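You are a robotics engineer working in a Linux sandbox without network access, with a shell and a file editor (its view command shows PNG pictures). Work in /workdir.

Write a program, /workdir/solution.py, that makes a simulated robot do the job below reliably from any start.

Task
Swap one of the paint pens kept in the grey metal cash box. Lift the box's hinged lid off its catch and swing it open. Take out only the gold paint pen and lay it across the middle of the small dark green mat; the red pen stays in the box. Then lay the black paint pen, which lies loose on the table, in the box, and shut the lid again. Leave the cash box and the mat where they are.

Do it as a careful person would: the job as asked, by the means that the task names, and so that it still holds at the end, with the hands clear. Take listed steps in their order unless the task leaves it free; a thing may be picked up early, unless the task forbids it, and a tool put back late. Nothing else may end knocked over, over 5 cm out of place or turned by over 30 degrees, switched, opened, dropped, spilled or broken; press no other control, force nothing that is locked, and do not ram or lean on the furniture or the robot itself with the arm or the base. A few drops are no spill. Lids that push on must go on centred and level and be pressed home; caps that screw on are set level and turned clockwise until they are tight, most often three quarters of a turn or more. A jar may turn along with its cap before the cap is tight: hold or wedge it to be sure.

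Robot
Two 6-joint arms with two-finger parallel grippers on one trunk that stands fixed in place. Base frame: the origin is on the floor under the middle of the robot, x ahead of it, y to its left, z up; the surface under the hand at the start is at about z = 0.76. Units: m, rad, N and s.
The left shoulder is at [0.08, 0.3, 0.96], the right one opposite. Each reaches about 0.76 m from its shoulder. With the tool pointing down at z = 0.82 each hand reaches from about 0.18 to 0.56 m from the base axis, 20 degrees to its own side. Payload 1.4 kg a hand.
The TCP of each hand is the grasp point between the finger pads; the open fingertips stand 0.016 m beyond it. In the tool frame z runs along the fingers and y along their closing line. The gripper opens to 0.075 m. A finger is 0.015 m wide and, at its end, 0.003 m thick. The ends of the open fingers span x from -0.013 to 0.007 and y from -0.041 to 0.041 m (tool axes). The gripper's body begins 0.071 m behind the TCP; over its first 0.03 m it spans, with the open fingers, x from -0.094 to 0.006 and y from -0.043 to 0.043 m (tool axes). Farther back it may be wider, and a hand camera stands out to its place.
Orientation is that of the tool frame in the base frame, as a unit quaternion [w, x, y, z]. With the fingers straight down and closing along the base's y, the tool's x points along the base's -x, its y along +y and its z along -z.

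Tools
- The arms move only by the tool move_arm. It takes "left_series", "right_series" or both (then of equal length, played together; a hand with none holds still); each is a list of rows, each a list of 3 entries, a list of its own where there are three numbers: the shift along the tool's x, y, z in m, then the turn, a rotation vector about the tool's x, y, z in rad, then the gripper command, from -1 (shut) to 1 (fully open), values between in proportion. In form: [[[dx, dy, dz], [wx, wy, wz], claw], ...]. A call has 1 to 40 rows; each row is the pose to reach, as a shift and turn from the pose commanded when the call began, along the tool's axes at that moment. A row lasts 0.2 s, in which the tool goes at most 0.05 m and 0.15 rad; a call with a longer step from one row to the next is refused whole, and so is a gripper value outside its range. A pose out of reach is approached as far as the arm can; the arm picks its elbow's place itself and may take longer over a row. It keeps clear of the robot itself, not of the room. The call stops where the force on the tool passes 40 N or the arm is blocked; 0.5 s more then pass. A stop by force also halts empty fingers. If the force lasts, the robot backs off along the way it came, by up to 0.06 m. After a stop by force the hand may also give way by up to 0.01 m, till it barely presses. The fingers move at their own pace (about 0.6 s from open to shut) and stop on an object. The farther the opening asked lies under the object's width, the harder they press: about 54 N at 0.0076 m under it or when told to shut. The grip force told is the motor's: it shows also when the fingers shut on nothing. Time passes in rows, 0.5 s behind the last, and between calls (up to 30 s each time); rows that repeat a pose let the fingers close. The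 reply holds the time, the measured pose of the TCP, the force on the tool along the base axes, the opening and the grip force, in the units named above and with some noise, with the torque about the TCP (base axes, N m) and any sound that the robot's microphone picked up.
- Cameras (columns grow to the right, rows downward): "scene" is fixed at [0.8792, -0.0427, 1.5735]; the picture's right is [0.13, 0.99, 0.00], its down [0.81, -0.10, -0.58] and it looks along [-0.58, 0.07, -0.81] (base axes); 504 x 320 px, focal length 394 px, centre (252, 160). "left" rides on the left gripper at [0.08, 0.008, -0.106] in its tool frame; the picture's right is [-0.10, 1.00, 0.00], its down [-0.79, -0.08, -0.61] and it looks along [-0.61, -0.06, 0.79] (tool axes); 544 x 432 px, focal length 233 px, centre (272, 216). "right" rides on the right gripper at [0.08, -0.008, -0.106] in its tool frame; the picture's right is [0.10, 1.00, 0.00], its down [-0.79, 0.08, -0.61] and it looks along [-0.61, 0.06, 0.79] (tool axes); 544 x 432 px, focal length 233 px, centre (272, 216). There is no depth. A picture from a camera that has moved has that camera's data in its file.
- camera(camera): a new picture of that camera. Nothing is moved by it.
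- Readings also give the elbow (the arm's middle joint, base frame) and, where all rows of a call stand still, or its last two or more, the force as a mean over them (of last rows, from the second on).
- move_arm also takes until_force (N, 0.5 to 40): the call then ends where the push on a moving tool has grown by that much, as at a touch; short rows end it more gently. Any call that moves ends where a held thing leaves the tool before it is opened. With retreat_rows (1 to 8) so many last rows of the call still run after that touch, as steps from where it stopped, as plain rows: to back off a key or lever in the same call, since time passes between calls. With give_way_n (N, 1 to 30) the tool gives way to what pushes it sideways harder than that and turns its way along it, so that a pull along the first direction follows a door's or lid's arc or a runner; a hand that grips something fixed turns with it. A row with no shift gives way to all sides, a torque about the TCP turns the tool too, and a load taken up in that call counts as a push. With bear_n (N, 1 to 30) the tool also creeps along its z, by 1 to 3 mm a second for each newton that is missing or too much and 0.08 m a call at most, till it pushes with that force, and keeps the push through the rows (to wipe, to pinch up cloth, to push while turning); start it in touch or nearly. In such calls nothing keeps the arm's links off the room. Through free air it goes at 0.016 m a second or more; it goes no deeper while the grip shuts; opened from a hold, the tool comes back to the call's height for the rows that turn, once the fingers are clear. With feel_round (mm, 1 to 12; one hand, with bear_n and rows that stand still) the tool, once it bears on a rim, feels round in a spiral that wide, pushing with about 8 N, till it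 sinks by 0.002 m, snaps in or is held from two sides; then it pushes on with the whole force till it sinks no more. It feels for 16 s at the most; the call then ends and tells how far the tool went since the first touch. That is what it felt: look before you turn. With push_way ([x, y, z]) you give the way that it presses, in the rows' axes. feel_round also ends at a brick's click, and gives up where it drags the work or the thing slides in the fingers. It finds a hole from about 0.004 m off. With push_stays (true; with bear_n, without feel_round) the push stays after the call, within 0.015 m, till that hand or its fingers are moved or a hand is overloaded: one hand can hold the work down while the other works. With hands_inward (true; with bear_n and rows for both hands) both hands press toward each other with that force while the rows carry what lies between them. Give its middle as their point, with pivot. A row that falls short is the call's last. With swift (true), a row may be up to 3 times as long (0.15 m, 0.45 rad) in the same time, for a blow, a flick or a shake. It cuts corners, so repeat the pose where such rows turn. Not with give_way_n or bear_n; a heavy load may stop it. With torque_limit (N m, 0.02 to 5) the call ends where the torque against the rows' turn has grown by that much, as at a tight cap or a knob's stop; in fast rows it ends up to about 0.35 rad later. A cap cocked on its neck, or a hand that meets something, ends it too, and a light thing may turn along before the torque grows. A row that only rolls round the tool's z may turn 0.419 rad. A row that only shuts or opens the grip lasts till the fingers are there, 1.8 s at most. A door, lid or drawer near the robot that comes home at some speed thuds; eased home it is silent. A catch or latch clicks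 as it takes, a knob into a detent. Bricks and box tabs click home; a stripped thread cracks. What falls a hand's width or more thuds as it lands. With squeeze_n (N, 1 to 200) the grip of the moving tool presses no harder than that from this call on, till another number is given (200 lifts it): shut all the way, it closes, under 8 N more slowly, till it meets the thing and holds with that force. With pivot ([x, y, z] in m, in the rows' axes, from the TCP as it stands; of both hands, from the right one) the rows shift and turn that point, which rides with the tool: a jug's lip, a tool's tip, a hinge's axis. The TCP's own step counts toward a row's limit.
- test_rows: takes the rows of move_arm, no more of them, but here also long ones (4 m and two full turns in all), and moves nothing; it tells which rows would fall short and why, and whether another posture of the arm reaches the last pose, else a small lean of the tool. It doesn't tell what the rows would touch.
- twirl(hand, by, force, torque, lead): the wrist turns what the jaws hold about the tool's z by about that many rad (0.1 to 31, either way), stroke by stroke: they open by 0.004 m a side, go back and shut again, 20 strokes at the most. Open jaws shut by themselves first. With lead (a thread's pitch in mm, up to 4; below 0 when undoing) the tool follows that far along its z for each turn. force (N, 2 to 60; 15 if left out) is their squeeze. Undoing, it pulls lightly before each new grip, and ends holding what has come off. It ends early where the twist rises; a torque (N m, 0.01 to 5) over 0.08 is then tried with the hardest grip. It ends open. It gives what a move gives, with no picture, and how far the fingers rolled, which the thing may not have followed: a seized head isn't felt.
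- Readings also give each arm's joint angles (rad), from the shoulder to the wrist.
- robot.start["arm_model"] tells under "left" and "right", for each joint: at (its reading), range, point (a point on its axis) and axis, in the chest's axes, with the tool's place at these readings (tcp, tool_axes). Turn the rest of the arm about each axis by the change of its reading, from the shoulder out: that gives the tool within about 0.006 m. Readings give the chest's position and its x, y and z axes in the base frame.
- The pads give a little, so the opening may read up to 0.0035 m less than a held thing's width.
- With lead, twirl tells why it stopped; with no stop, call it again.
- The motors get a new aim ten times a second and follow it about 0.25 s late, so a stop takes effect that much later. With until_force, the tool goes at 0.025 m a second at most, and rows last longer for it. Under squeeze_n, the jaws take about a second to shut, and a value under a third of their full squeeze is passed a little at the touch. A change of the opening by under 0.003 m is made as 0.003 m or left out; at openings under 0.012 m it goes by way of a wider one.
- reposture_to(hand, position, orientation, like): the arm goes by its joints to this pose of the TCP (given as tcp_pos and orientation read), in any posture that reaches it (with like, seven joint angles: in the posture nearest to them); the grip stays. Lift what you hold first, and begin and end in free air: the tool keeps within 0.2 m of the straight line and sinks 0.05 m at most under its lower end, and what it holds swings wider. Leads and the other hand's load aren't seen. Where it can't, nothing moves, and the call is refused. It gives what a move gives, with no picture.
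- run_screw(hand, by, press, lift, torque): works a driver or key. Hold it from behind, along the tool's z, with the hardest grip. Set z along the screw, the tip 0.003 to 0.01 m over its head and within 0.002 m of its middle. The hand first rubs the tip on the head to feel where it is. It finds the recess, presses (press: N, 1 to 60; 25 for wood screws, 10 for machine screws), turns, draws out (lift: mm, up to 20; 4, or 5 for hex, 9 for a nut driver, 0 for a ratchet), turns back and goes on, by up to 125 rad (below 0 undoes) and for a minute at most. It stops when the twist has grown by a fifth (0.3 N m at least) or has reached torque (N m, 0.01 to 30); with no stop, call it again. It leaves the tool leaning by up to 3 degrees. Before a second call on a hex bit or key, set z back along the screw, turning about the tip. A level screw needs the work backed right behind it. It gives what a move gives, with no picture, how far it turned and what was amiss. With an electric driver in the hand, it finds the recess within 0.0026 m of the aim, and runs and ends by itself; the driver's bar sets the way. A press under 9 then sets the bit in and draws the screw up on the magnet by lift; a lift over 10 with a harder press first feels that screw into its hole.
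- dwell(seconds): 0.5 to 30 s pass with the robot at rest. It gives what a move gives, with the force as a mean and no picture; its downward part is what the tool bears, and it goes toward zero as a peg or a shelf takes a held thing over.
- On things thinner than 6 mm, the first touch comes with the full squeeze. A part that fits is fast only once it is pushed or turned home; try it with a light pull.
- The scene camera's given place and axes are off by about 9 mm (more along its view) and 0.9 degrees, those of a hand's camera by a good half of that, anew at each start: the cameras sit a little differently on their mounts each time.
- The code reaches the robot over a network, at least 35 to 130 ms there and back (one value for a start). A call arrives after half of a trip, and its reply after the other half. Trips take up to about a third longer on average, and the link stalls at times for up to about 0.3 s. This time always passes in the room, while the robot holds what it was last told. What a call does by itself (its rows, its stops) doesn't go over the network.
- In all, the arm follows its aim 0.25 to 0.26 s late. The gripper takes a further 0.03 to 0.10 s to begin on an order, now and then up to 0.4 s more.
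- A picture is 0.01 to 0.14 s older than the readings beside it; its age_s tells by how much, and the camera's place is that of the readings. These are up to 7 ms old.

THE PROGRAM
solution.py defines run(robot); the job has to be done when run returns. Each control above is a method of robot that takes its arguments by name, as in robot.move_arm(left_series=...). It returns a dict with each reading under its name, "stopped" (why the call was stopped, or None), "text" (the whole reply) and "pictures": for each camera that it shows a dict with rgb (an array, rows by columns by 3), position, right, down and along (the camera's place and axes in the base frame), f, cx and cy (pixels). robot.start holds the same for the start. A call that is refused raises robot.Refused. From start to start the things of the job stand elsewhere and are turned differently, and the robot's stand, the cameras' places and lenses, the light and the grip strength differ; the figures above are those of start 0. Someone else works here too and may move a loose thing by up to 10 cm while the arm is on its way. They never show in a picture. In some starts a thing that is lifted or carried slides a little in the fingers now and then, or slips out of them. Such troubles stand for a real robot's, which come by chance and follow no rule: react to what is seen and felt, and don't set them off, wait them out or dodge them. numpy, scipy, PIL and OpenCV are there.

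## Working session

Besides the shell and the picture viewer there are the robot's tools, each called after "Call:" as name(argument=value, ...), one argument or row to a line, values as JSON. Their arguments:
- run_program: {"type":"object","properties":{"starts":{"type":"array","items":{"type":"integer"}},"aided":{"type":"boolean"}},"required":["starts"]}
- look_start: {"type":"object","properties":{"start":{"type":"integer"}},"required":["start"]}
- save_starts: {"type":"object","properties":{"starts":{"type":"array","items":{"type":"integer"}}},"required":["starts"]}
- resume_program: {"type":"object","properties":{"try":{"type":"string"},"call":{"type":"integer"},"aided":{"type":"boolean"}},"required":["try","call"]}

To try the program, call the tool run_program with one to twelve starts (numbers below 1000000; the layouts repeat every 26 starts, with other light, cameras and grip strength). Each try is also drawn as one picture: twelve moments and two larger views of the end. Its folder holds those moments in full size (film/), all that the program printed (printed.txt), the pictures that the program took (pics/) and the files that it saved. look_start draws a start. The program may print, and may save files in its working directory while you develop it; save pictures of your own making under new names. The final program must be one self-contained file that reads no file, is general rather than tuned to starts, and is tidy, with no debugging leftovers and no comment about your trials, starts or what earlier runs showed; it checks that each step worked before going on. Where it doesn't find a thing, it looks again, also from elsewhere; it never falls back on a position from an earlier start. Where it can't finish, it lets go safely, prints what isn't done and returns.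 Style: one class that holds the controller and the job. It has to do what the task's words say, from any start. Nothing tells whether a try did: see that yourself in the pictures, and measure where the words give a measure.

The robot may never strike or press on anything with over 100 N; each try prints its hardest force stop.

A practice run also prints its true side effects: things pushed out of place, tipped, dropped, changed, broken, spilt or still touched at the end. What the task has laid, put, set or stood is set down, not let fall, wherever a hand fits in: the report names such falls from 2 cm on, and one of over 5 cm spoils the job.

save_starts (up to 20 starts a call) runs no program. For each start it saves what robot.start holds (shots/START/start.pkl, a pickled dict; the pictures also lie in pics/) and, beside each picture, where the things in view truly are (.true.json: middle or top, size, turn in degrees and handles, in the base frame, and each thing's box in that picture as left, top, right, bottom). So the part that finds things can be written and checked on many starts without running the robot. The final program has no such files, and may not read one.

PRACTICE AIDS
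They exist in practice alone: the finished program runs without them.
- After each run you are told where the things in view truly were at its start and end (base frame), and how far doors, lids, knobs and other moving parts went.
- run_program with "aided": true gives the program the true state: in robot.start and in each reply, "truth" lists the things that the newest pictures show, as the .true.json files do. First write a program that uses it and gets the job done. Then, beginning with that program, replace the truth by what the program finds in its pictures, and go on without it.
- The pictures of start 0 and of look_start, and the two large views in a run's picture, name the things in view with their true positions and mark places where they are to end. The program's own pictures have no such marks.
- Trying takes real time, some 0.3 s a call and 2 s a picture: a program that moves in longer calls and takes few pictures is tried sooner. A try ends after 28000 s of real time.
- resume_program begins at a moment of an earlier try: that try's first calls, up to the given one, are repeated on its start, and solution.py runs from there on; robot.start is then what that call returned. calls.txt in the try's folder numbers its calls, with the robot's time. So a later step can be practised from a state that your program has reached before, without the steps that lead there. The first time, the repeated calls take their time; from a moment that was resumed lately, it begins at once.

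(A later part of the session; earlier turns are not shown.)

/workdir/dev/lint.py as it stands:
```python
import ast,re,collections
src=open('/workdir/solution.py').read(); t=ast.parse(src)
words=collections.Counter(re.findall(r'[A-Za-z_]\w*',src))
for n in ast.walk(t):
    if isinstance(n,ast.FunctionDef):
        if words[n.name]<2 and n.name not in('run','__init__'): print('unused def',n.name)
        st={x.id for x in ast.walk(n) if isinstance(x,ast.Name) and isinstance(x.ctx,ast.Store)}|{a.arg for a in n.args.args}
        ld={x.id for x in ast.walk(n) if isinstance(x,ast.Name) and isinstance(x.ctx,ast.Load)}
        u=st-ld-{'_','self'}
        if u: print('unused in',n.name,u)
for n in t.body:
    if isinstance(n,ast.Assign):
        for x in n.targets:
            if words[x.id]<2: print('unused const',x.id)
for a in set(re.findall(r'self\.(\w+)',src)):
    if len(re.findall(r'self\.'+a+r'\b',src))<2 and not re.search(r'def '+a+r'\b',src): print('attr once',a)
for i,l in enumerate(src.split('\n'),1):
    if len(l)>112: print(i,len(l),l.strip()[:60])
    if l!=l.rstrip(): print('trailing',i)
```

```bash
cd /workdir; cat src/fin.sh; bash src/fin.sh; python dev/lint.py; wc -l solution.py; diff dev/final_v1.py solution.py
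```

```text
#!/bin/bash
cd /workdir/src
{ cat [0-9][0-9]_*.py | grep -v "^ *self\.note(" ; printf '\ndef run(robot):\n    PenSwap(robot).swap()\n'; } > ../solution.py
python -m py_compile ../solution.py
1234 solution.py
888a889,893
>     def mat_costs(self, tips):
>         """Costs that keep the fingertips off the mat, which they would slide."""
>         local = np.abs((tips - self.middle("mat")) @ turn("z", self.bearing("mat")))
>         return 200 * np.maximum(0.025 - np.max(local[:, :2] - [0.025, 0.04], axis=1), 0)
> 
929a935
>                 fixed = 60 * abs(stubs + unseen - STUB) + self.mat_costs(tips)
933c939
<                     costs = cost + 60 * abs(stubs + unseen - STUB) - 1000 * np.minimum(rooms, 0.01)
---
>                     costs = cost + fixed - 1000 * np.minimum(rooms, 0.01)
942c948
<         costs = 30 * np.linalg.norm(shifts, axis=1) - 1000 * np.minimum(rooms, 0.018)
---
>         costs = 30 * np.linalg.norm(shifts, axis=1) + self.mat_costs(tips) - 1000 * np.minimum(rooms, 0.018)
```

```bash
cd /workdir; sed -n 1,430p solution.py
```

```text
"""Swap the gold paint pen in the cash box for the black one on the table."""
from contextlib import suppress
from itertools import product

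import cv2
import numpy as np
from scipy.optimize import least_squares
from scipy.spatial.transform import Rotation

HANDS = ("left", "right")
JOINTS = [0, 1, 3, 4, 5, 6]                               # the readings that are real joints
STIFFNESS = np.array([80.0, 80, 80, 10, 10, 10])          # N m / rad
FRICTION = np.array([0.4, 1.0, 1.1, 0.13, 0.1, 0.1])      # N m
WOBBLE = (-1.5, 1.5, -1.2, 1.2, -0.9, 0.9, -0.6, 0.6, 0)  # in shares of the friction
ELBOW = 3
BEFORE_BOX = [0.2, 0.8, 0, 1.9, -0.5, 0.5, 0.8]           # postures that seed the inverse kinematics
BEHIND_BOX = [0, 1, 0, 1.4, 1, 0.7, 1.4]
BEHIND_LID = [0.1, 0, 0, 2.2, 0, 1, -0.3]
OVER_TABLE = [0.4, 0.8, 0, 1.4, 1, 1.5, 0.4]
SHOULDER = np.array([0.08, -0.3, 0.96])                   # the right one
UP = np.array([0.0, 0.0, 1.0])
DOWN = np.diag([-1.0, 1.0, -1.0])
TIP = np.array([-0.003, 0.0, 0.016])                      # between the fingertips, tool frame
HEEL = np.array([0.004, -0.0375, 0.016])                  # corner of the right hand's lower finger
TABLE = 0.76
WALL = 0.084                                              # the cash box's half width
HINGE = np.array([0.0, 0.086, 0.054])                     # in the box's frame
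LEVER_X = -0.013                                          # where along the lip the finger levers
LID_DEPTH = 0.024                                         # from the lid's rim to its ceiling
SLID = 0.018                                              # the box is put back if it has slid farther
PROPPED = 11                                              # degrees that the lid is open on the finger

PEN = 0.138                                               # a paint pen's length
PEN_RADIUS = 0.006
PEN_GAP = 0.034                                           # the opening that comes down round a pen
LOOSE_GAP = 0.022                                         # and that which cages it without a grip
TILTS = range(0, 35, 5)                                   # degrees that the hand may lean to reach it
STUB = 0.03                                               # how much of a held pen sticks out behind
CARRY = TABLE + 0.095                                     # the fingertips' height over the box's walls
BENCH = np.array([0.45, -0.1, TABLE])                     # the middle of where things may lie
VANTAGES = [(0.36, -0.14), (0.36, -0.32), (0.5, -0.3), (0.5, -0.14)]


def turn(axis, degrees):
    return Rotation.from_euler(axis, degrees, degrees=True).as_matrix()


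def rotvec(matrix):
    return Rotation.from_matrix(matrix).as_rotvec()


def rotmat(vector):
    return Rotation.from_rotvec(vector).as_matrix()


def pointing(azimuth, tilt, roll=0.0):
    """Fingers down, tilted toward the azimuth, then rolled about that direction."""
    return turn("z", azimuth) @ turn("x", roll) @ turn("y", -tilt) @ DOWN


def azimuth_of(vector):
    return np.degrees(np.arctan2(vector[1], vector[0]))


def heading(axes):
    """The azimuth of a hand that points down."""
    return azimuth_of(axes[:, 1]) - 90


def angle_between(first, second):
    return abs((first - second + 180) % 360 - 180)


def alike(first, second, distance):
    """Whether two poses differ by less than this distance and by a small turn."""
    return (np.linalg.norm(np.subtract(first[0], second[0])) < distance
            and np.linalg.norm(rotvec(first[1] @ second[1].T)) < 0.25)


def claw_for(gap):
    return float(np.clip(gap / 0.0375 - 1, -1, 1))


def distance_to(ends, points):
    """How far points lie from the stretch between two ends, seen from above."""
    along, rays = (ends[1] - ends[0])[:2], (points - ends[0])[..., :2]
    share = np.clip(rays @ along / (along @ along), 0, 1)
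    return np.linalg.norm(rays - share[..., None] * along, axis=-1)


def placed(point, axes, offset=TIP):
    """The TCP pose that puts a point of the tool at a point of the room."""
    return np.asarray(point, float) - axes @ offset, axes


def block(length, width, corner, levels):
    """The corner points of a rounded block, from levels of (height, inset)."""
    return np.array([[sx * (length / 2 - inset - dx), sy * (width / 2 - inset - dy), z]
                     for z, inset in levels for sx in (-1, 1) for sy in (-1, 1)
                     for dx, dy in ((0, corner), (0.3 * corner, 0.3 * corner), (corner, 0))])


SHUT_BOX = block(0.247, 0.168, 0.008, [(0, 0.007), (0.054, 0), (0.072, 0.001), (0.08, 0.008)])
OPEN_BOX = block(0.247, 0.168, 0.008, [(0, 0.007), (0.053, 0)])
OPEN_LID = HINGE + (block(0.247, 0.168, 0, [(0, 0), (0.026, 0)]) - [0, HINGE[1], 0]) @ turn("x", -105).T
MAT = block(0.08, 0.05, 0, [(0.002, 0)])
PLATE = np.array([[x, y, z] for x in (-0.094, 0.008) for y in (-0.075, 0.075) for z in (-0.062, -0.1)])


def finger(gap, side):
    """Points along the three edges of one finger from its tip up, in the tool frame."""
    return np.array([[x, side * (gap / 2 + y), TIP[2] - up] for up in np.arange(0, 0.085, 0.006)
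                     for x, y in ((0.007, 0), (0.007, np.interp(up, [0, 0.03, 0.07], [0.003, 0.007, 0.023])),
                                  (-0.007 - 0.75 * up, 0))])


def project(view, points):
    rays = points - view["position"]
    scale = view["f"] / np.maximum(rays @ view["along"], 0.01)
    return np.stack([view["cx"] - 0.5 + scale * (rays @ view["right"]),
                     view["cy"] - 0.5 + scale * (rays @ view["down"])], -1)


def sample(image, pixels):
    return cv2.remap(image, np.float32(pixels), None, cv2.INTER_LINEAR, borderValue=np.nan)


def tints(view):
    """The logarithms of red, green and blue against those of the table."""
    image = cv2.GaussianBlur(np.float32(view["rgb"]), (0, 0), 0.7) + 6
    low, high = np.percentile(image[..., 1], [80, 95])
    table = np.median(image[(image[..., 1] >= low) & (image[..., 1] <= high)], axis=0)
    return np.moveaxis(np.log(image / table), 2, 0)


def masked(view, solids):
    """The picture with these convex solids left out."""
    hidden = np.zeros(view["rgb"].shape[:2], np.uint8)
    for points in solids:
        cv2.fillConvexPoly(hidden, cv2.convexHull(np.int32(project(view, points))), 1)
    return {**view, "hidden": view.get("hidden", False) | (cv2.dilate(hidden, np.ones((5, 5))) > 0)}


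def unhidden(view, image):
    return np.float32(np.where(view.get("hidden", False), np.nan, image))


def evidence(view, colour):
    """For each pixel, from -1 to 1, whether it has this colour."""
    red, green, blue = tints(view)
    if colour == "grey":
        score = np.clip((blue - red - 0.12 * green - 0.085) / 0.05, -1, 1) * np.clip(green / 0.3 + 4.5, 0, 1)
    elif colour == "green":
        score = np.min([2 * green - red - blue - 0.15, green - red + 0.08, green - blue - 0.03,
                        -green - 0.55], axis=0) / 0.1
    elif colour == "gold":
        score = np.minimum(green - blue - 0.35, red - green + 0.05) / 0.15
    elif colour == "red":
        score = (red - green - 0.55) / 0.2
    else:
        against = cv2.morphologyEx(green, cv2.MORPH_BLACKHAT, np.ones((31, 31)))
        score = np.min([-green - 1.1, against - 0.45, 0.6 - 2 * abs(green - red)], axis=0) / 0.2
    return unhidden(view, np.clip(score, -1, 1))


def from_above(view, score, centre, reach, pitch):
    """The score as it lies on the level plane through the centre, and the points of that plane."""
    steps = np.arange(-reach, reach, pitch)
    points = centre + np.stack(np.meshgrid(steps, steps, [0.0]), -1)[:, :, 0]
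    return np.nan_to_num(sample(score, project(view, points))), points


def best_patch(view, score, centre, reach, length, width, most_yaw=90):
    """The rectangle near the centre that stands out most: its contrast, middle and yaw."""
    pitch = min(width / 6, length / 25)
    plan, points = from_above(view, score, centre, reach + length / 2, pitch)
    steps = pitch * np.arange(-round(0.7 * length / pitch), round(0.7 * length / pitch) + 1)
    x, y = np.meshgrid(steps, steps)
    near = np.linalg.norm(points - centre, axis=2) < reach
    best = (-np.inf,)
    for yaw in range(-most_yaw, most_yaw, 5):
        c, s = np.cos(np.radians(yaw)), np.sin(np.radians(yaw))
        beyond = np.maximum(abs(c * x + s * y) - length / 2, abs(c * y - s * x) - width / 2)
        inside, around = beyond < 0, (beyond > 0.002) & (beyond < 0.002 + 0.1 * length)
        match = cv2.filter2D(plan, -1, np.float32(inside / inside.sum() - around / around.sum()) / 2)
        spot = np.unravel_index(np.argmax(np.where(near, match, -1)), match.shape)
        best = max(best, (match[spot], yaw, spot))
    return best[0], points[best[2]], best[1]


def outline(view, corners):
    """Points round the outline that a solid shows, and the picture's way inward at each."""
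    pixels = project(view, corners)
    hull = cv2.convexHull(np.float32(pixels), returnPoints=False)[:, 0]
    sides = pixels[np.roll(hull, -1)] - pixels[hull]
    lengths = np.linalg.norm(sides, axis=1)
    side, share = np.divmod(np.interp(np.arange(0.5, 200) / 200, np.r_[0, lengths.cumsum() / lengths.sum()],
                                      range(len(hull) + 1)), 1)
    side = np.int32(side)
    first, last = corners[hull[side]], corners[np.roll(hull, -1)[side]]
    return first + share[:, None] * (last - first), sides[side, ::-1] * [-1, 1] / lengths[side, None]


def fit_outline(view, solid, centre, yaw, doubt):
    """Move a solid, by about the doubt in each of six ways, until its outline lies on edges.

    Gives how well it fits, from 0 to 1, its centre and its axes.
    """
    red, green, blue = tints(view)
    shade = unhidden(view, 3 * (blue - red) - green)
    centre, axes = np.r_[centre[:2], TABLE], turn("z", yaw)
    random, scatter = np.random.default_rng(0), np.diag(np.square(doubt))
    widest = max(0.5 * doubt[0] * view["f"] / np.linalg.norm(centre - view["position"]), 1.2)
    for width in np.geomspace(widest, 1.2, 16):
        rim, inward = outline(view, centre + solid @ axes.T)
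        soft = cv2.GaussianBlur(shade, (2 * round(width) + 1,) * 2, 0.6 * width)
        moves = random.multivariate_normal(np.zeros(6), scatter, 1500)
        pixels = project(view, centre + moves[:, None, :3] + (rim - centre) @ rotmat(-moves[:, 3:]))
        inner, outer = (sample(soft, pixels + side * width * inward) for side in (1, -1))
        contrast = np.tanh(np.nan_to_num(inner - outer) / 0.5).mean(1)
        best = moves[np.argsort(contrast)[-100:]]
        centre, axes = centre + best.mean(0)[:3], rotmat(best.mean(0)[3:]) @ axes
        scatter = 1.3 * np.cov(best.T)
    return contrast.max(), centre, axes


def find_box(view, centre, reach):
    """The shut cash box's centre and yaw."""
    contrast, middle, yaw = best_patch(view, evidence(view, "grey"), np.r_[centre[:2], TABLE + 0.075],
                                       reach, 0.25, 0.17, 45)
    if contrast < 0.25:
        return None
    _, middle, axes = fit_outline(view, SHUT_BOX, middle, yaw, [0.015, 0.015, 0, 0, 0, 0.08])
    return middle, azimuth_of(axes[:, 0])


def find_mat(view, centre, reach, known=None):
    """The two ends of the mat's short middle line; in glare it is found only about its known ends."""
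    pen = cv2.dilate(np.uint8(evidence(view, "gold") > 0), np.ones((7, 7))) > 0
    view = {**view, "hidden": pen | view.get("hidden", False)}
    contrast, middle, yaw = best_patch(view, evidence(view, "green"), np.r_[centre[:2], TABLE],
                                       reach, 0.08, 0.05)
    guesses = [(middle, yaw), (middle, yaw + 90)] if contrast > 0.25 else []
    least = 0.2 if guesses else 0.3
    if known is not None:
        guesses.append((known.mean(0), azimuth_of(known[1] - known[0]) - 90))
    fits = [fit_outline(view, MAT, *guess, [0.007, 0.007, 0, 0, 0, 0.1]) for guess in guesses]
    contrast, middle, axes = max(fits, key=lambda fit: fit[0], default=(0, None, None))
    return middle + np.outer([-0.025, 0.025], axes[:, 1]) if contrast > least else None


def find_pen(view, colour, centre, reach, least=0.4):
    """The two ends of what shows of a pen near the centre, the one nearer the camera first."""
    score = evidence(view, colour)
    contrast, middle, yaw = best_patch(view, score, centre, reach, PEN, 0.012)
    if contrast < least:
        return None
    plan, points = from_above(view, score, middle, 0.7 * PEN, 0.001)
    along = turn("z", yaw)[:, 0]
    for _ in range(2):
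        band = np.abs((points - middle) @ np.cross(UP, along)) < 0.01
        pieces = cv2.morphologyEx(np.uint8(band & (plan > 0)), cv2.MORPH_CLOSE, np.ones((7, 7)))
        count, labels, stats, _ = cv2.connectedComponentsWithStats(pieces)
        if count < 2:
            return None
        body = points[labels == 1 + np.argmax(stats[1:, cv2.CC_STAT_AREA])]
        middle = body.mean(0)
        along = np.linalg.svd(body - middle, full_matrices=False)[2][0]
    ends = middle + np.outer(np.percentile((body - middle) @ along, [0.2, 99.8]), along)
    return ends[np.argsort(np.linalg.norm(ends - view["position"], axis=1))]


class PenSwap:
    def __init__(self, robot):
        self.robot = robot
        self.now = robot.start
        self.model = robot.start["arm_model"]
        self.datum = {hand: np.zeros(3) for hand in HANDS}    # how far the readings are off, as felt
        self.aim = {hand: self.pose(hand) for hand in HANDS}
        self.adrift = set()                               # the hands whose command in self.aim is in doubt
        self.claw = {hand: 1.0 for hand in HANDS}
        self.rest = {hand: placed([0.3, side * 0.34, TABLE + 0.16], DOWN) for hand, side in zip(HANDS, (1, -1))}
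        self.mount = np.zeros(3)                          # correction of the right camera's place
        self.wrist = np.zeros(3)                          # correction of the right wrist's angles
        self.skew = np.zeros(3)                           # correction of the scene camera's place
        self.box_centre, self.box_axes = None, None
        self.home = None                                  # the box's centre when it was first touched
        self.tray = None                                  # the open box as the right camera sees it
        self.front, self.rear = None, None                # where the hands clamp the box
        self.handle_shift = np.zeros(3)                   # how far off the left hand found the handle
        self.seen = {}                                    # the ends of each pen and of the mat
        self.laid = {}                                    # of each pen once lifted, whether it was set down
        self.tilt, self.stub = 0, STUB                    # how the pen is held
        self.clicked = False

    # ------------------------------------------------------------------ kinematics

    def pose(self, hand):
        w, x, y, z = self.now[hand + "_orientation"]
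        return self.now[hand + "_tcp_pos"] - self.datum[hand], Rotation.from_quat([x, y, z, w]).as_matrix()

    def point(self, hand, offset=TIP):
        position, axes = self.pose(hand)
        return position + axes @ offset

    def angles(self, hand):
        return np.array(self.now[hand + "_joint angles"])

    def gap(self, hand):
        return self.now[hand + "_finger_gap"]

    def forward(self, hand, angles):
        """TCP position, tool axes and Jacobian at these joint angles."""
        arm = self.model[hand]
        axes, shift, lines = np.eye(3), np.zeros(3), []
        for j in JOINTS:
            axis, centre = np.array(arm["axis"][j]), np.array(arm["point"][j])
            axis /= np.linalg.norm(axis)
            lines.append((axes @ axis, axes @ centre + shift))
            step = rotmat(axis * (angles[j] - arm["at"][j]))
            shift, axes = shift + axes @ (centre - step @ centre), axes @ step
        tcp = axes @ arm["tcp"] + shift
        jacobian = np.array([np.r_[np.cross(a, tcp - c), a] for a, c in lines]).T
        return tcp + self.now["chest position"], axes @ np.transpose(arm["tool_axes"]), jacobian

    def inverse(self, hand, pose, seed=None):
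        """Joint angles for a pose and their least distance from a limit (-1 if out of reach)."""
        angles = self.angles(hand) if seed is None else np.array(seed, float)
        low, high = np.transpose(self.model[hand]["range"])
        for _ in range(40):
            position, axes, jacobian = self.forward(hand, angles)
            error = np.r_[pose[0] - position, rotvec(pose[1] @ axes.T)]
            if np.abs(error).max() < 2e-4:
                return angles, np.minimum(angles - low, high - angles)[JOINTS].min()
            step = np.linalg.solve(jacobian.T @ jacobian + 1e-4 * np.eye(6), jacobian.T @ error)
            angles[JOINTS] += step * min(1.0, 0.4 / np.abs(step).max())
            angles = np.clip(angles, low, high)
        return angles, -1.0

    def reaches(self, hand, pose, seed):
        angles, margin = self.inverse(hand, pose, seed)
        return margin > 0.15 and angles[ELBOW] > 0.6

    def reachable(self, hand, poses, seed):
        """The first of these poses that the arm reaches with room to spare."""
        for pose in poses:
            if self.reaches(hand, pose, seed):
                return pose
        raise RuntimeError(f"a place is out of the {hand} arm's reach")

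    def straining(self, hand, pose, wrench=np.zeros(6), torques=0.0):
        """The command under which the soft arm, at a pose, exerts a wrench and further joint torques."""
        angles = self.inverse(hand, pose)[0]
        before, before_axes, jacobian = self.forward(hand, angles)
        angles[JOINTS] += (jacobian.T @ wrench + torques) / STIFFNESS
        after, after_axes, _ = self.forward(hand, angles)
        return pose[0] + after - before, after_axes @ before_axes.T @ pose[1]

    def pushing(self, hand, point, axes, force, offset=TIP):
        """The command under which a point of the tool pushes with this force at this point."""
        return self.straining(hand, placed(point, axes, offset), np.r_[force, np.cross(axes @ offset, force)])

    # ------------------------------------------------------------------ motion

    def rows(self, hand, path):
        origin, axes = self.aim[hand]
        return [[(axes.T @ (p - origin)).tolist(), rotvec(axes.T @ r).tolist(), self.claw[hand]]
                for p, r in path]

    def play(self, paths, **options):
        """Run lists of poses, as far as the robot does not stop or cut them short."""
        for first in range(0, max(map(len, paths.values())), 40):
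            series = {hand + "_series": self.rows(hand, path[first:first + 40]) for hand, path in paths.items()}
            self.now = self.robot.move_arm(**series, **options)
            self.clicked |= "click" in self.now["text"]
            self.aim.update({hand: path[first:first + 40][-1] for hand, path in paths.items()})
            cut = [hand for hand in HANDS
                   if self.now["stopped"] or f"{hand} hand out of reach" in self.now["text"]]
            if cut:
                self.aim.update({hand: self.pose(hand) for hand in cut})
                self.adrift.update(cut)
                return

    def realign(self):
        """In free air, command each hand whose rows were cut short to the very pose that it has."""
        for hand in sorted(self.adrift):
            pose = self.pose(hand)
            with suppress(self.robot.Refused):
                self.now = self.robot.reposture_to(hand=hand, position=self.now[hand + "_tcp_pos"],
                                                   orientation=self.now[hand + "_orientation"],
                                                   like=self.now[hand + "_joint angles"])
                self.aim[hand] = pose
                self.adrift.remove(hand)

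    def glide(self, *stations, step=0.04, swing=0.13, hold=0, **options):
        """Move the commands of one hand or both along straight lines from station to station."""
        paths = {hand: [self.aim[hand]] for hand in stations[0]}
        for goals in stations:
            starts = {hand: paths[hand][-1] for hand in goals}
            moves = {hand: (p - starts[hand][0], rotvec(starts[hand][1].T @ r))
                     for hand, (p, r) in goals.items()}
            rows = max(int(max(np.linalg.norm(d) / step, np.linalg.norm(w) / swing)) + 1
                       for d, w in moves.values())
            for hand, (d, w) in moves.items():
                paths[hand] += [(starts[hand][0] + s * d, starts[hand][1] @ rotmat(s * w))
                                for s in np.arange(1, rows + 1) / rows]
        self.play({hand: path[1:] + path[-1:] * hold for hand, path in paths.items()}, **options)

    def travel(self, goals, seeds=None):
        """Move through free air with all joints turning evenly, which keeps them in range."""
        ends = {}
        for hand, goal in goals.items():
            start = self.inverse(hand, self.aim[hand])[0]
            end, margin = self.inverse(hand, goal, (seeds or {}).get(hand, start))
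            if margin < 0:
                raise RuntimeError(f"a pose is out of the {hand} arm's reach")
            ends[hand] = start, end
        rows = 1
        while True:
            paths = {hand: [self.forward(hand, a + (b - a) * i / rows)[:2] for i in range(rows + 1)]
                     for hand, (a, b) in ends.items()}
            worst = max(max(np.linalg.norm(q - p) / 0.045, np.linalg.norm(rotvec(r.T @ s)) / 0.14)
                        for path in paths.values() for (p, r), (q, s) in zip(path, path[1:]))
            if worst <= 1:
                break
            rows = max(rows + 1, int(rows * worst))
        self.play({hand: path[1:] for hand, path in paths.items()})
        self.realign()

    def settle(self, goals):
```

```bash
cd /workdir; sed -n 431,840p solution.py
```

```text
        """Glide to poses and work the joints free of their friction with a dying wobble."""
        self.glide(goals, *[{hand: self.straining(hand, goal, torques=share * FRICTION)
                             for hand, goal in goals.items()} for share in WOBBLE])

    def set_gap(self, hand, gap, **options):
        self.claw[hand] = claw_for(gap)
        self.play({hand: [self.aim[hand]] * 3}, **options)

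    # ------------------------------------------------------------------ sight

    def picture(self, camera):
        return dict(self.robot.camera(camera=camera)["pictures"][camera])

    def scene_view(self):
        view = self.picture("scene")
        view["position"] = view["position"] + self.skew
        return view

    def hand_view(self):
        """A picture from the right hand, its camera's place corrected and the gripper masked."""
        view = self.picture("right")
        position, axes = self.pose("right")
        view["position"] = view["position"] + axes @ self.mount - self.datum["right"]
        fingers = [finger(self.gap("right"), side) for side in (-1, 1)]
        parts = [points[:18] for points in fingers] + [points[15:] for points in fingers] + [PLATE]
        view = masked(view, [position + part @ axes.T for part in parts])
        tips, lean = self.point("right"), rotmat(self.wrist_axes() @ self.wrist)
        view["position"] = tips + lean @ (view["position"] - tips)
        return {**view, **{axis: lean @ view[axis] for axis in ("right", "down", "along")}}

    def wrist_axes(self):
        return self.forward("right", self.angles("right"))[2][3:, 3:]

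    def level_by(self, view, solid, centre, yaw):
        """Learn how the right hand truly leans from the box, which stands level; gives its centre and yaw."""
        _, centre, axes = fit_outline(view, solid, centre, yaw, [0.012, 0.012, 0.012, 0.05, 0.05, 0.04])
        tips, lean = self.point("right"), np.cross(axes[:, 2], UP)
        centre = tips + rotmat(lean) @ (centre - tips)
        wrist = self.wrist + np.linalg.solve(self.wrist_axes(), lean)
        if np.linalg.norm(wrist) > 0.2 or abs(centre[2] - TABLE) > 0.035:
            return None
        self.wrist = wrist
        return centre, azimuth_of(axes[:, 0])

    def fit_mount(self, view, dark):
        """Correct the right camera's place by where the open fingertips show; true if they fit."""
        position, axes = self.pose("right")
        tips = position + np.array([[0.007, -0.039, 0.013], [0.007, 0.039, 0.013]]) @ axes.T
        labels = cv2.connectedComponents(np.uint8(dark))[1]
        shown = []
        for u, v in np.int32(project(view, tips)):
            window = labels[v - 30:v + 45, u - 30:u + 30]
            if not window[-5:].any():
                return False
            rows, columns = np.nonzero(window == 1 + np.bincount(window[-5:].ravel())[1:].argmax())
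            shown.append([u - 30 + columns[rows < rows.min() + 3].mean(), v - 30.5 + rows.min()])
        fit = least_squares(lambda shift: (project(view, tips - axes @ shift) - shown).ravel(), np.zeros(3))
        if np.abs(fit.fun).max() > 2 or np.linalg.norm(fit.x) > 0.035:
            return False
        self.mount = fit.x
        return True

    def sight_fingers(self):
        """Draw the hands back, and tell the right fingers from the changing ground behind them."""
        dark = tints(self.robot.start["pictures"]["right"])[1] < -1.1
        for shift in ([0, 0, 0], [0.05, 0.08, 0], [0.1, -0.04, 0]):
            self.glide({**self.rest, "right": (self.rest["right"][0] + shift, DOWN)})
            view = self.picture("right")
            dark &= tints(view)[1] < -1.1
            if self.fit_mount(view, dark):
                return

    def rise(self, height=CARRY):
        """Draw the right fingertips straight up to a height."""
        self.glide({"right": placed([*self.point("right")[:2], height], self.pose("right")[1])}, step=0.02)
        self.realign()

    def hover(self, point, axes):
        """Bring the right fingertips to a point, passing over the box's walls on the way."""
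        stations = [placed(point, axes)]
        here = self.point("right")
        if not alike(([*here[:2], point[2]], self.aim["right"][1]), (point, axes), 0.035):
            if here[2] < CARRY - 0.02:
                self.rise()
            if point[2] < CARRY:
                stations.insert(0, placed([*point[:2], CARRY], axes))
        self.glide(*[{"right": station} for station in stations])
        self.realign()

    def vantage(self, point, height):
        """The most upright pose of the right hand in which its camera sees round a point."""
        return self.reachable("right", [
            placed([point[0] - 0.003 * (tilt - 5), point[1], TABLE + height], pointing(0, tilt, tilt / 3))
            for tilt in range(0, 50, 5)], OVER_TABLE)

    def look_at(self, point, height=0.12):
        self.claw["right"] = 1.0 if not self.holding() else self.claw["right"]
        position, axes = self.vantage(point, height)
        self.hover(position + axes @ TIP, axes)
        return self.hand_view()

    def clear_view(self):
        """A picture of the scene with the right hand out of the way."""
        self.hover(self.rest["right"][0] + DOWN @ TIP, DOWN)
        return self.scene_view()

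    def locate_box(self):
        """Find the shut box from afar, then place it from close above."""
        afar = find_box(self.picture("scene"), BENCH + [0, 0.15, 0], 0.3)
        guesses = [] if afar is None else [afar[0]]
        guesses += [np.array([0.48, y, TABLE]) for y in (0.0, 0.12)]
        for guess in guesses:
            for _ in range(3):
                view = self.look_at(guess + [-0.05, -0.02, 0], 0.145)
                near = find_box(view, guess, 0.13)
                near = near and self.level_by(view, SHUT_BOX, *near)
                if near is None:
                    break
                moved, guess, yaw = np.linalg.norm(near[0] - guess), np.r_[near[0][:2], TABLE], near[1]
                if moved < 0.04:
                    if afar is not None and np.linalg.norm(guess - afar[0]) < 0.07:
                        self.skew, yaw = guess - afar[0], np.clip(afar[1], yaw - 4, yaw + 4)
                    self.box_centre, self.box_axes = guess, turn("z", yaw)
                    return
        raise RuntimeError("the cash box is not to be seen")

    def find_black(self, view, centre, reach):
        """Shadows in the box and on the mat look much like the black pen: there it has to stand out clearly."""
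        ends = find_pen(view, "black", centre, reach, 0.62) if "black" in self.laid else None
        if ends is not None:
            return ends
        solids = [self.tray[0] + 1.08 * solid @ self.tray[1].T for solid in (OPEN_BOX, OPEN_LID)]
        if "mat" in self.seen:
            solids.append(self.middle("mat") + MAT @ turn("z", self.bearing("mat") - 90).T)
        return find_pen(masked(view, solids), "black", centre, reach)

    def spot(self, thing, view, centre, reach):
        """Look for a pen or the mat in one picture, and note where it is."""
        centre = np.r_[centre[:2], self.ground(centre) + PEN_RADIUS]
        if thing == "mat":
            ends = find_mat(view, centre, reach, self.seen.get(thing))
        elif thing == "black":
            ends = self.find_black(view, centre, reach)
        else:
            ends = find_pen(view, thing, centre, reach)
        if ends is not None:
            self.seen[thing] = ends
        return ends is not None

    def middle(self, thing):
        return self.seen[thing].mean(0)

    def bearing(self, thing):
        return azimuth_of(self.seen[thing][1] - self.seen[thing][0])

    def look_into_box(self):
        """Place the open box and the red pen as the right camera sees them; gives the picture."""
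        view = self.look_at(self.on_box(-0.04, -0.02, 0))
        if self.spot("red", view, self.box_centre, 0.1):
            centre, axes = self.tray = self.tray or (self.box_centre, self.box_axes)
            fit = self.level_by(view, OPEN_BOX, centre, azimuth_of(axes[:, 0]))
            if fit:
                self.shift_datum(fit[0][2] - TABLE)
                self.tray = np.r_[fit[0][:2], TABLE], turn("z", fit[1])
                view = self.hand_view()
                self.spot("red", view, self.box_centre, 0.1)
        return view

    def in_tray(self, points, margin=0.0):
        x, y, _ = np.abs((points - self.tray[0]) @ self.tray[1]).T
        return np.all((x < 0.121 + margin) & (y < 0.081 + margin))

    def ground(self, point):
        """The height of the table, or of the box's floor, under a point."""
        return TABLE + 0.004 * (self.tray is None or self.in_tray(point))

    def confirm(self, thing):
        """Look from above at where a thing was seen last; gives the picture if it shows there."""
        for _ in range(3):
            guess = self.middle(thing)
            view = self.look_into_box() if self.in_tray(guess) else self.look_at(guess)
            if not self.spot(thing, view, guess, 0.14):
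                return None
            if np.linalg.norm(self.middle(thing) - guess) < 0.04:
                break
        return view

    def survey(self, thing):
        """Find a thing where it was, else anywhere; gives a picture of it from above."""
        looks = [self.scene_view, self.look_into_box]
        looks += [lambda place=place: self.look_at(place, 0.18) for place in VANTAGES]
        looks += [self.clear_view]
        view = self.confirm(thing) if thing in self.seen else None
        for look in looks:
            if view is not None:
                break
            if self.spot(thing, look(), BENCH, 0.33):
                view = self.confirm(thing)
        if view is None:
            raise RuntimeError(f"the {thing}{' pen' * (thing != 'mat')} is not to be seen")
        return view

    # ------------------------------------------------------------------ the catch

    def on_box(self, x, y, z):
        """A point given in the box's frame: x along it, y from the lock to the hinge, z up."""
        return self.box_centre + self.box_axes @ [x, y, z]

    def in_box(self, point):
        return self.box_axes.T @ (point - self.box_centre)

    def heel(self):
        """Where the corner of the right hand's lower finger is, in the box's frame."""
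        return self.in_box(self.point("right", HEEL))

    def blade(self, roll):
        """Right hand facing the lock, one edge of its lower finger raised by roll degrees."""
        roll, pitch, skew = np.radians([roll, 15 + 0.45 * roll, 11])
        edge = np.array([np.sqrt(np.cos(roll) ** 2 - np.sin(skew) ** 2), -np.sin(skew), np.sin(roll)])
        azimuth = np.arctan2(edge[1], edge[0]) + np.arccos(np.tan(pitch) * edge[2] / np.hypot(*edge[:2]))
        along = np.cos(pitch) * np.array([np.cos(azimuth), np.sin(azimuth), -np.tan(pitch)])
        return self.box_axes @ np.array([-edge, np.cross(along, -edge), along]).T

    def backing(self, point):
        """Left hand behind the box, its open fingers as square to the rear wall as reach allows."""
        poses = [placed(self.on_box(*point), self.box_axes @ pointing(90 + yaw, -54))
                 for yaw in range(0, 25, 4)]
        return self.reachable("left", poses, BEHIND_BOX)

    def clamp(self, *stages, step=0.012):
        """Squeeze the box between the hands, by stages of (squeeze, lift, roll); gives the contacts."""
        backing = self.backing(self.rear)[1]
        self.glide(*[{"right": self.pushing("right", self.on_box(*self.front), self.blade(roll),
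                                            self.box_axes @ [0, squeeze, lift], HEEL),
                      "left": self.pushing("left", self.on_box(*self.rear), backing,
                                           self.box_axes @ [0, -squeeze, -0.14 * squeeze])}
                     for squeeze, lift, roll in stages], step=step, swing=0.07)
        return self.heel(), self.in_box(self.point("left"))

    def beside_box(self, clearance, height):
        return {"right": placed(self.on_box(LEVER_X, -WALL - clearance, height), self.blade(0), HEEL),
                "left": self.backing([LEVER_X, WALL + clearance, height + 0.004])}

    def close_in(self, height):
        """Bring the hands to either side of the box, at a height over the table."""
        for attempt in range(3):
            if attempt:
                self.withdraw()
            self.locate_box()
            self.travel(self.beside_box(0.06, 0.11), {"right": BEFORE_BOX, "left": BEHIND_BOX})
            again = find_box(self.scene_view(), self.box_centre, 0.13)
            if again is None or np.linalg.norm(again[0] - self.box_centre) < 0.025:
                break
        self.glide(self.beside_box(0.05, height))
        self.settle(self.beside_box(0.035, height))
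        self.front = np.array([LEVER_X, -WALL - 0.035, height])
        self.rear = np.array([LEVER_X, WALL + 0.035, height + 0.004])

    def touch_walls(self):
        """Creep in from both sides, too lightly to slide the box; true if both hands come to touch it."""
        for squeeze in (2.8, 5.0):
            for _ in range(16):
                front, rear = self.clamp((squeeze, 0, 0))
                moved = max(front[1] - self.front[1], self.rear[1] - rear[1])
                self.front[1], self.rear[1] = front[1], rear[1]
                if moved < 0.001:
                    break
        if abs(self.rear[1] - self.front[1] - 2 * WALL) > 0.025:
            return False
        shift = np.array([0, (self.front[1] + self.rear[1]) / 2, 0])
        self.box_centre = self.on_box(*shift)
        self.front, self.rear = self.front - shift, self.rear - shift
        return True

    def seat_finger(self):
        """Raise the right finger, just off the wall, until the lip stops it; false if nothing does."""
        wall, risen = self.front[1], np.inf
        self.front[1] = wall - 0.004
        self.clamp((0, 0, 0))
        while risen > 0.001 and self.front[2] < 0.086:
            front, _ = self.clamp((0, 4.5, 0))
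            risen, self.front[2] = front[2] - self.front[2], front[2]
        self.front[1] = wall
        return risen <= 0.001

    def tighten(self, squeeze):
        """Build up the squeeze, allowing for the fingers' flex; false if the finger slips in under the lid."""
        for share in (0.5, 1.0):
            front, rear = self.clamp((share * squeeze, 3.5, 0))
            flex = (front[1] - self.front[1] + self.rear[1] - rear[1]) / 2
            if flex > 0.006:
                return False
            self.front[1] += flex
            self.rear[1] -= flex
        return True

    def lever_catch(self, squeeze):
        """Roll the finger between wall and lip, and ease off once the catch gives; gives the last roll."""
        seat, roll = self.front[2], 0
        if self.tighten(squeeze):
            pressed, roll = self.heel(), 20
            front, _ = self.clamp((squeeze, 3, 10), (squeeze, 3, roll))
            if abs(front[2] - seat - 0.002) < 0.009 and front[1] < pressed[1] + 0.008:
                self.clamp((0.9 * squeeze, 3, 28), (0.75 * squeeze, 3, 35), (0.6 * squeeze, 3.5, 41),
                           (0.3 * squeeze, 4.5, 41), (1.0, 4.5, 41))
                return 41
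        self.front[1:] = self.heel()[1], max(self.heel()[2], seat)
        self.clamp((1.0, 3.0, roll), (1.0, 3.0, 0), step=0.03)
        return 0

    def prop_lid(self, seat, roll):
        """Raise the loose lid and slide the finger in; true if it then sinks lower than the lid's top."""
        wall = self.front[1]
        for _ in range(7):
            self.front[2] = self.heel()[2]
            if self.front[2] > seat + 0.02:
                for inward, upward, stage in ((0.012, 0.018, (2.0, 2.5, 25)), (0.018, 0.022, (1.5, 2.5, 5)),
                                              (0.018, 0.014, (1.0, 0, 5))):
                    self.front[1:] = wall + inward, seat + upward
                    front, _ = self.clamp(stage)
                return front[1] > wall + 0.005 and front[2] < seat + 0.022
            self.clamp((2.0, 4.5, roll))
        return False

    def follow_box(self):
        """Feel with the left hand how far the levering has slid the box."""
        wall, moved = self.rear[1], np.inf
        while moved > 0.001 and self.rear[1] > wall - 0.05:
            _, rear = self.clamp((2.8, 0, 5))
            moved, self.rear[1] = self.rear[1] - rear[1], rear[1]
        self.box_centre = self.on_box(0, self.rear[1] - wall, 0)

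    def release_catch(self, squeeze):
        """Lift the lid off its catch and prop it on the right finger; true if it lies there."""
        self.close_in(0.04)
        if self.touch_walls():
            self.home = self.box_centre if self.home is None else self.home
            walls = self.front[1], self.rear[1]
            if self.seat_finger():
                seat, roll = self.front[2], self.lever_catch(squeeze)
            else:
                seat, roll = self.front[2] - 0.021, 0
            self.front[1], self.rear[1] = walls
            if self.prop_lid(seat, roll):
                self.follow_box()
                return True
        self.glide(self.beside_box(0.04, self.heel()[2]), step=0.015)
        return False

    # ------------------------------------------------------------------ the lid

    def on_lid(self, angle, x, radius, height):
        """A point of the lid, by its distance from the hinge and its height over the rim."""
        return self.on_box(*(HINGE + turn("x", -angle) @ [x, -radius, height]))

    def under_lid(self, angle):
        """The right hand's pose with its lower finger bearing the lid from inside."""
        share = np.clip((angle - PROPPED) / 30, 0, 1)
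        axes = rotmat(self.box_axes @ np.radians([19 * share, 0, 0])) @ self.blade(5)
        return placed(self.on_lid(angle, LEVER_X, 0.152 - 0.006 * share, LID_DEPTH * share ** 2),
                      axes, HEEL)

    def behind_lid(self, angle, away=0.0):
        """The left hand's pose with its shut fingers on the outside of the raised lid."""
        return placed(self.on_lid(angle, -0.02, 0.14, LID_DEPTH + 0.004 + away),
                      self.box_axes @ pointing(-45, 60))

    def sweep(self, hand, pose_at, start, end, pace=3.0):
        angles = np.linspace(start, end, int(abs(end - start) / pace) + 2)[1:]
        self.glide(*[{hand: pose_at(angle)} for angle in angles])

    def open_lid(self):
        """Push the propped lid over its balance point and ease it onto its stop."""
        self.glide({"left": self.backing([LEVER_X, WALL + 0.03, 0.06])},
                   {"left": self.backing([LEVER_X, WALL + 0.05, 0.12])})
        self.claw["left"] = -0.9
        self.travel({"left": self.behind_lid(97)}, {"left": BEHIND_LID})
        self.sweep("right", self.under_lid, PROPPED, 89)
        self.sweep("left", self.behind_lid, 97, 116, 2.0)

    def handle(self, angle, away=0.0):
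        return self.on_lid(angle, 0, HINGE[1], 0.031 + away) + self.handle_shift

    def at_handle(self, angle, away=0.0, lift=0.0):
        """The left hand's command at the lid's handle, pulling it up with lift newtons."""
        axes = self.box_axes @ turn("x", -angle) @ pointing(0, 35)
        return self.pushing("left", self.handle(angle, away), axes, lift * UP)

    def lower_lid(self):
        """Tip the lid over onto the right finger and let it down on that; gives its angle."""
        for start, end in ((116, 68), (68, 56)):
            self.glide({"right": self.under_lid(end - 4)})
            self.sweep("left", self.behind_lid, start, end, 2.0)
            self.sweep("right", self.under_lid, end - 4, 22)
            if not self.spot("red", self.scene_view(), self.box_centre, 0.08):
                tip, axes = self.heel(), self.box_axes.T @ self.pose("right")[1]
                rim = tip - axes[:, 2] * (tip[1] + 0.077) / axes[1, 2]
                return np.degrees(np.arcsin((rim[2] - HINGE[2]) / 0.17))
        raise RuntimeError("the lid has not come down")

    def take_handle(self, angle):
        """Grip the handle of the lowered lid with the left hand; true if it is between the fingers."""
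        self.claw["left"], self.handle_shift = 0.2, np.zeros(3)
        self.travel({"left": self.at_handle(angle, 0.06)})
        for push in (2.0, 4.0):
            self.settle({"left": self.at_handle(angle, 0.025)})
            self.glide({"left": self.at_handle(angle, -0.003, -push)}, step=0.01, hold=1)
            self.set_gap("left", 0.005)
            if 0.006 < self.gap("left") < 0.012:
                self.handle_shift = self.point("left") - self.handle(angle)
```

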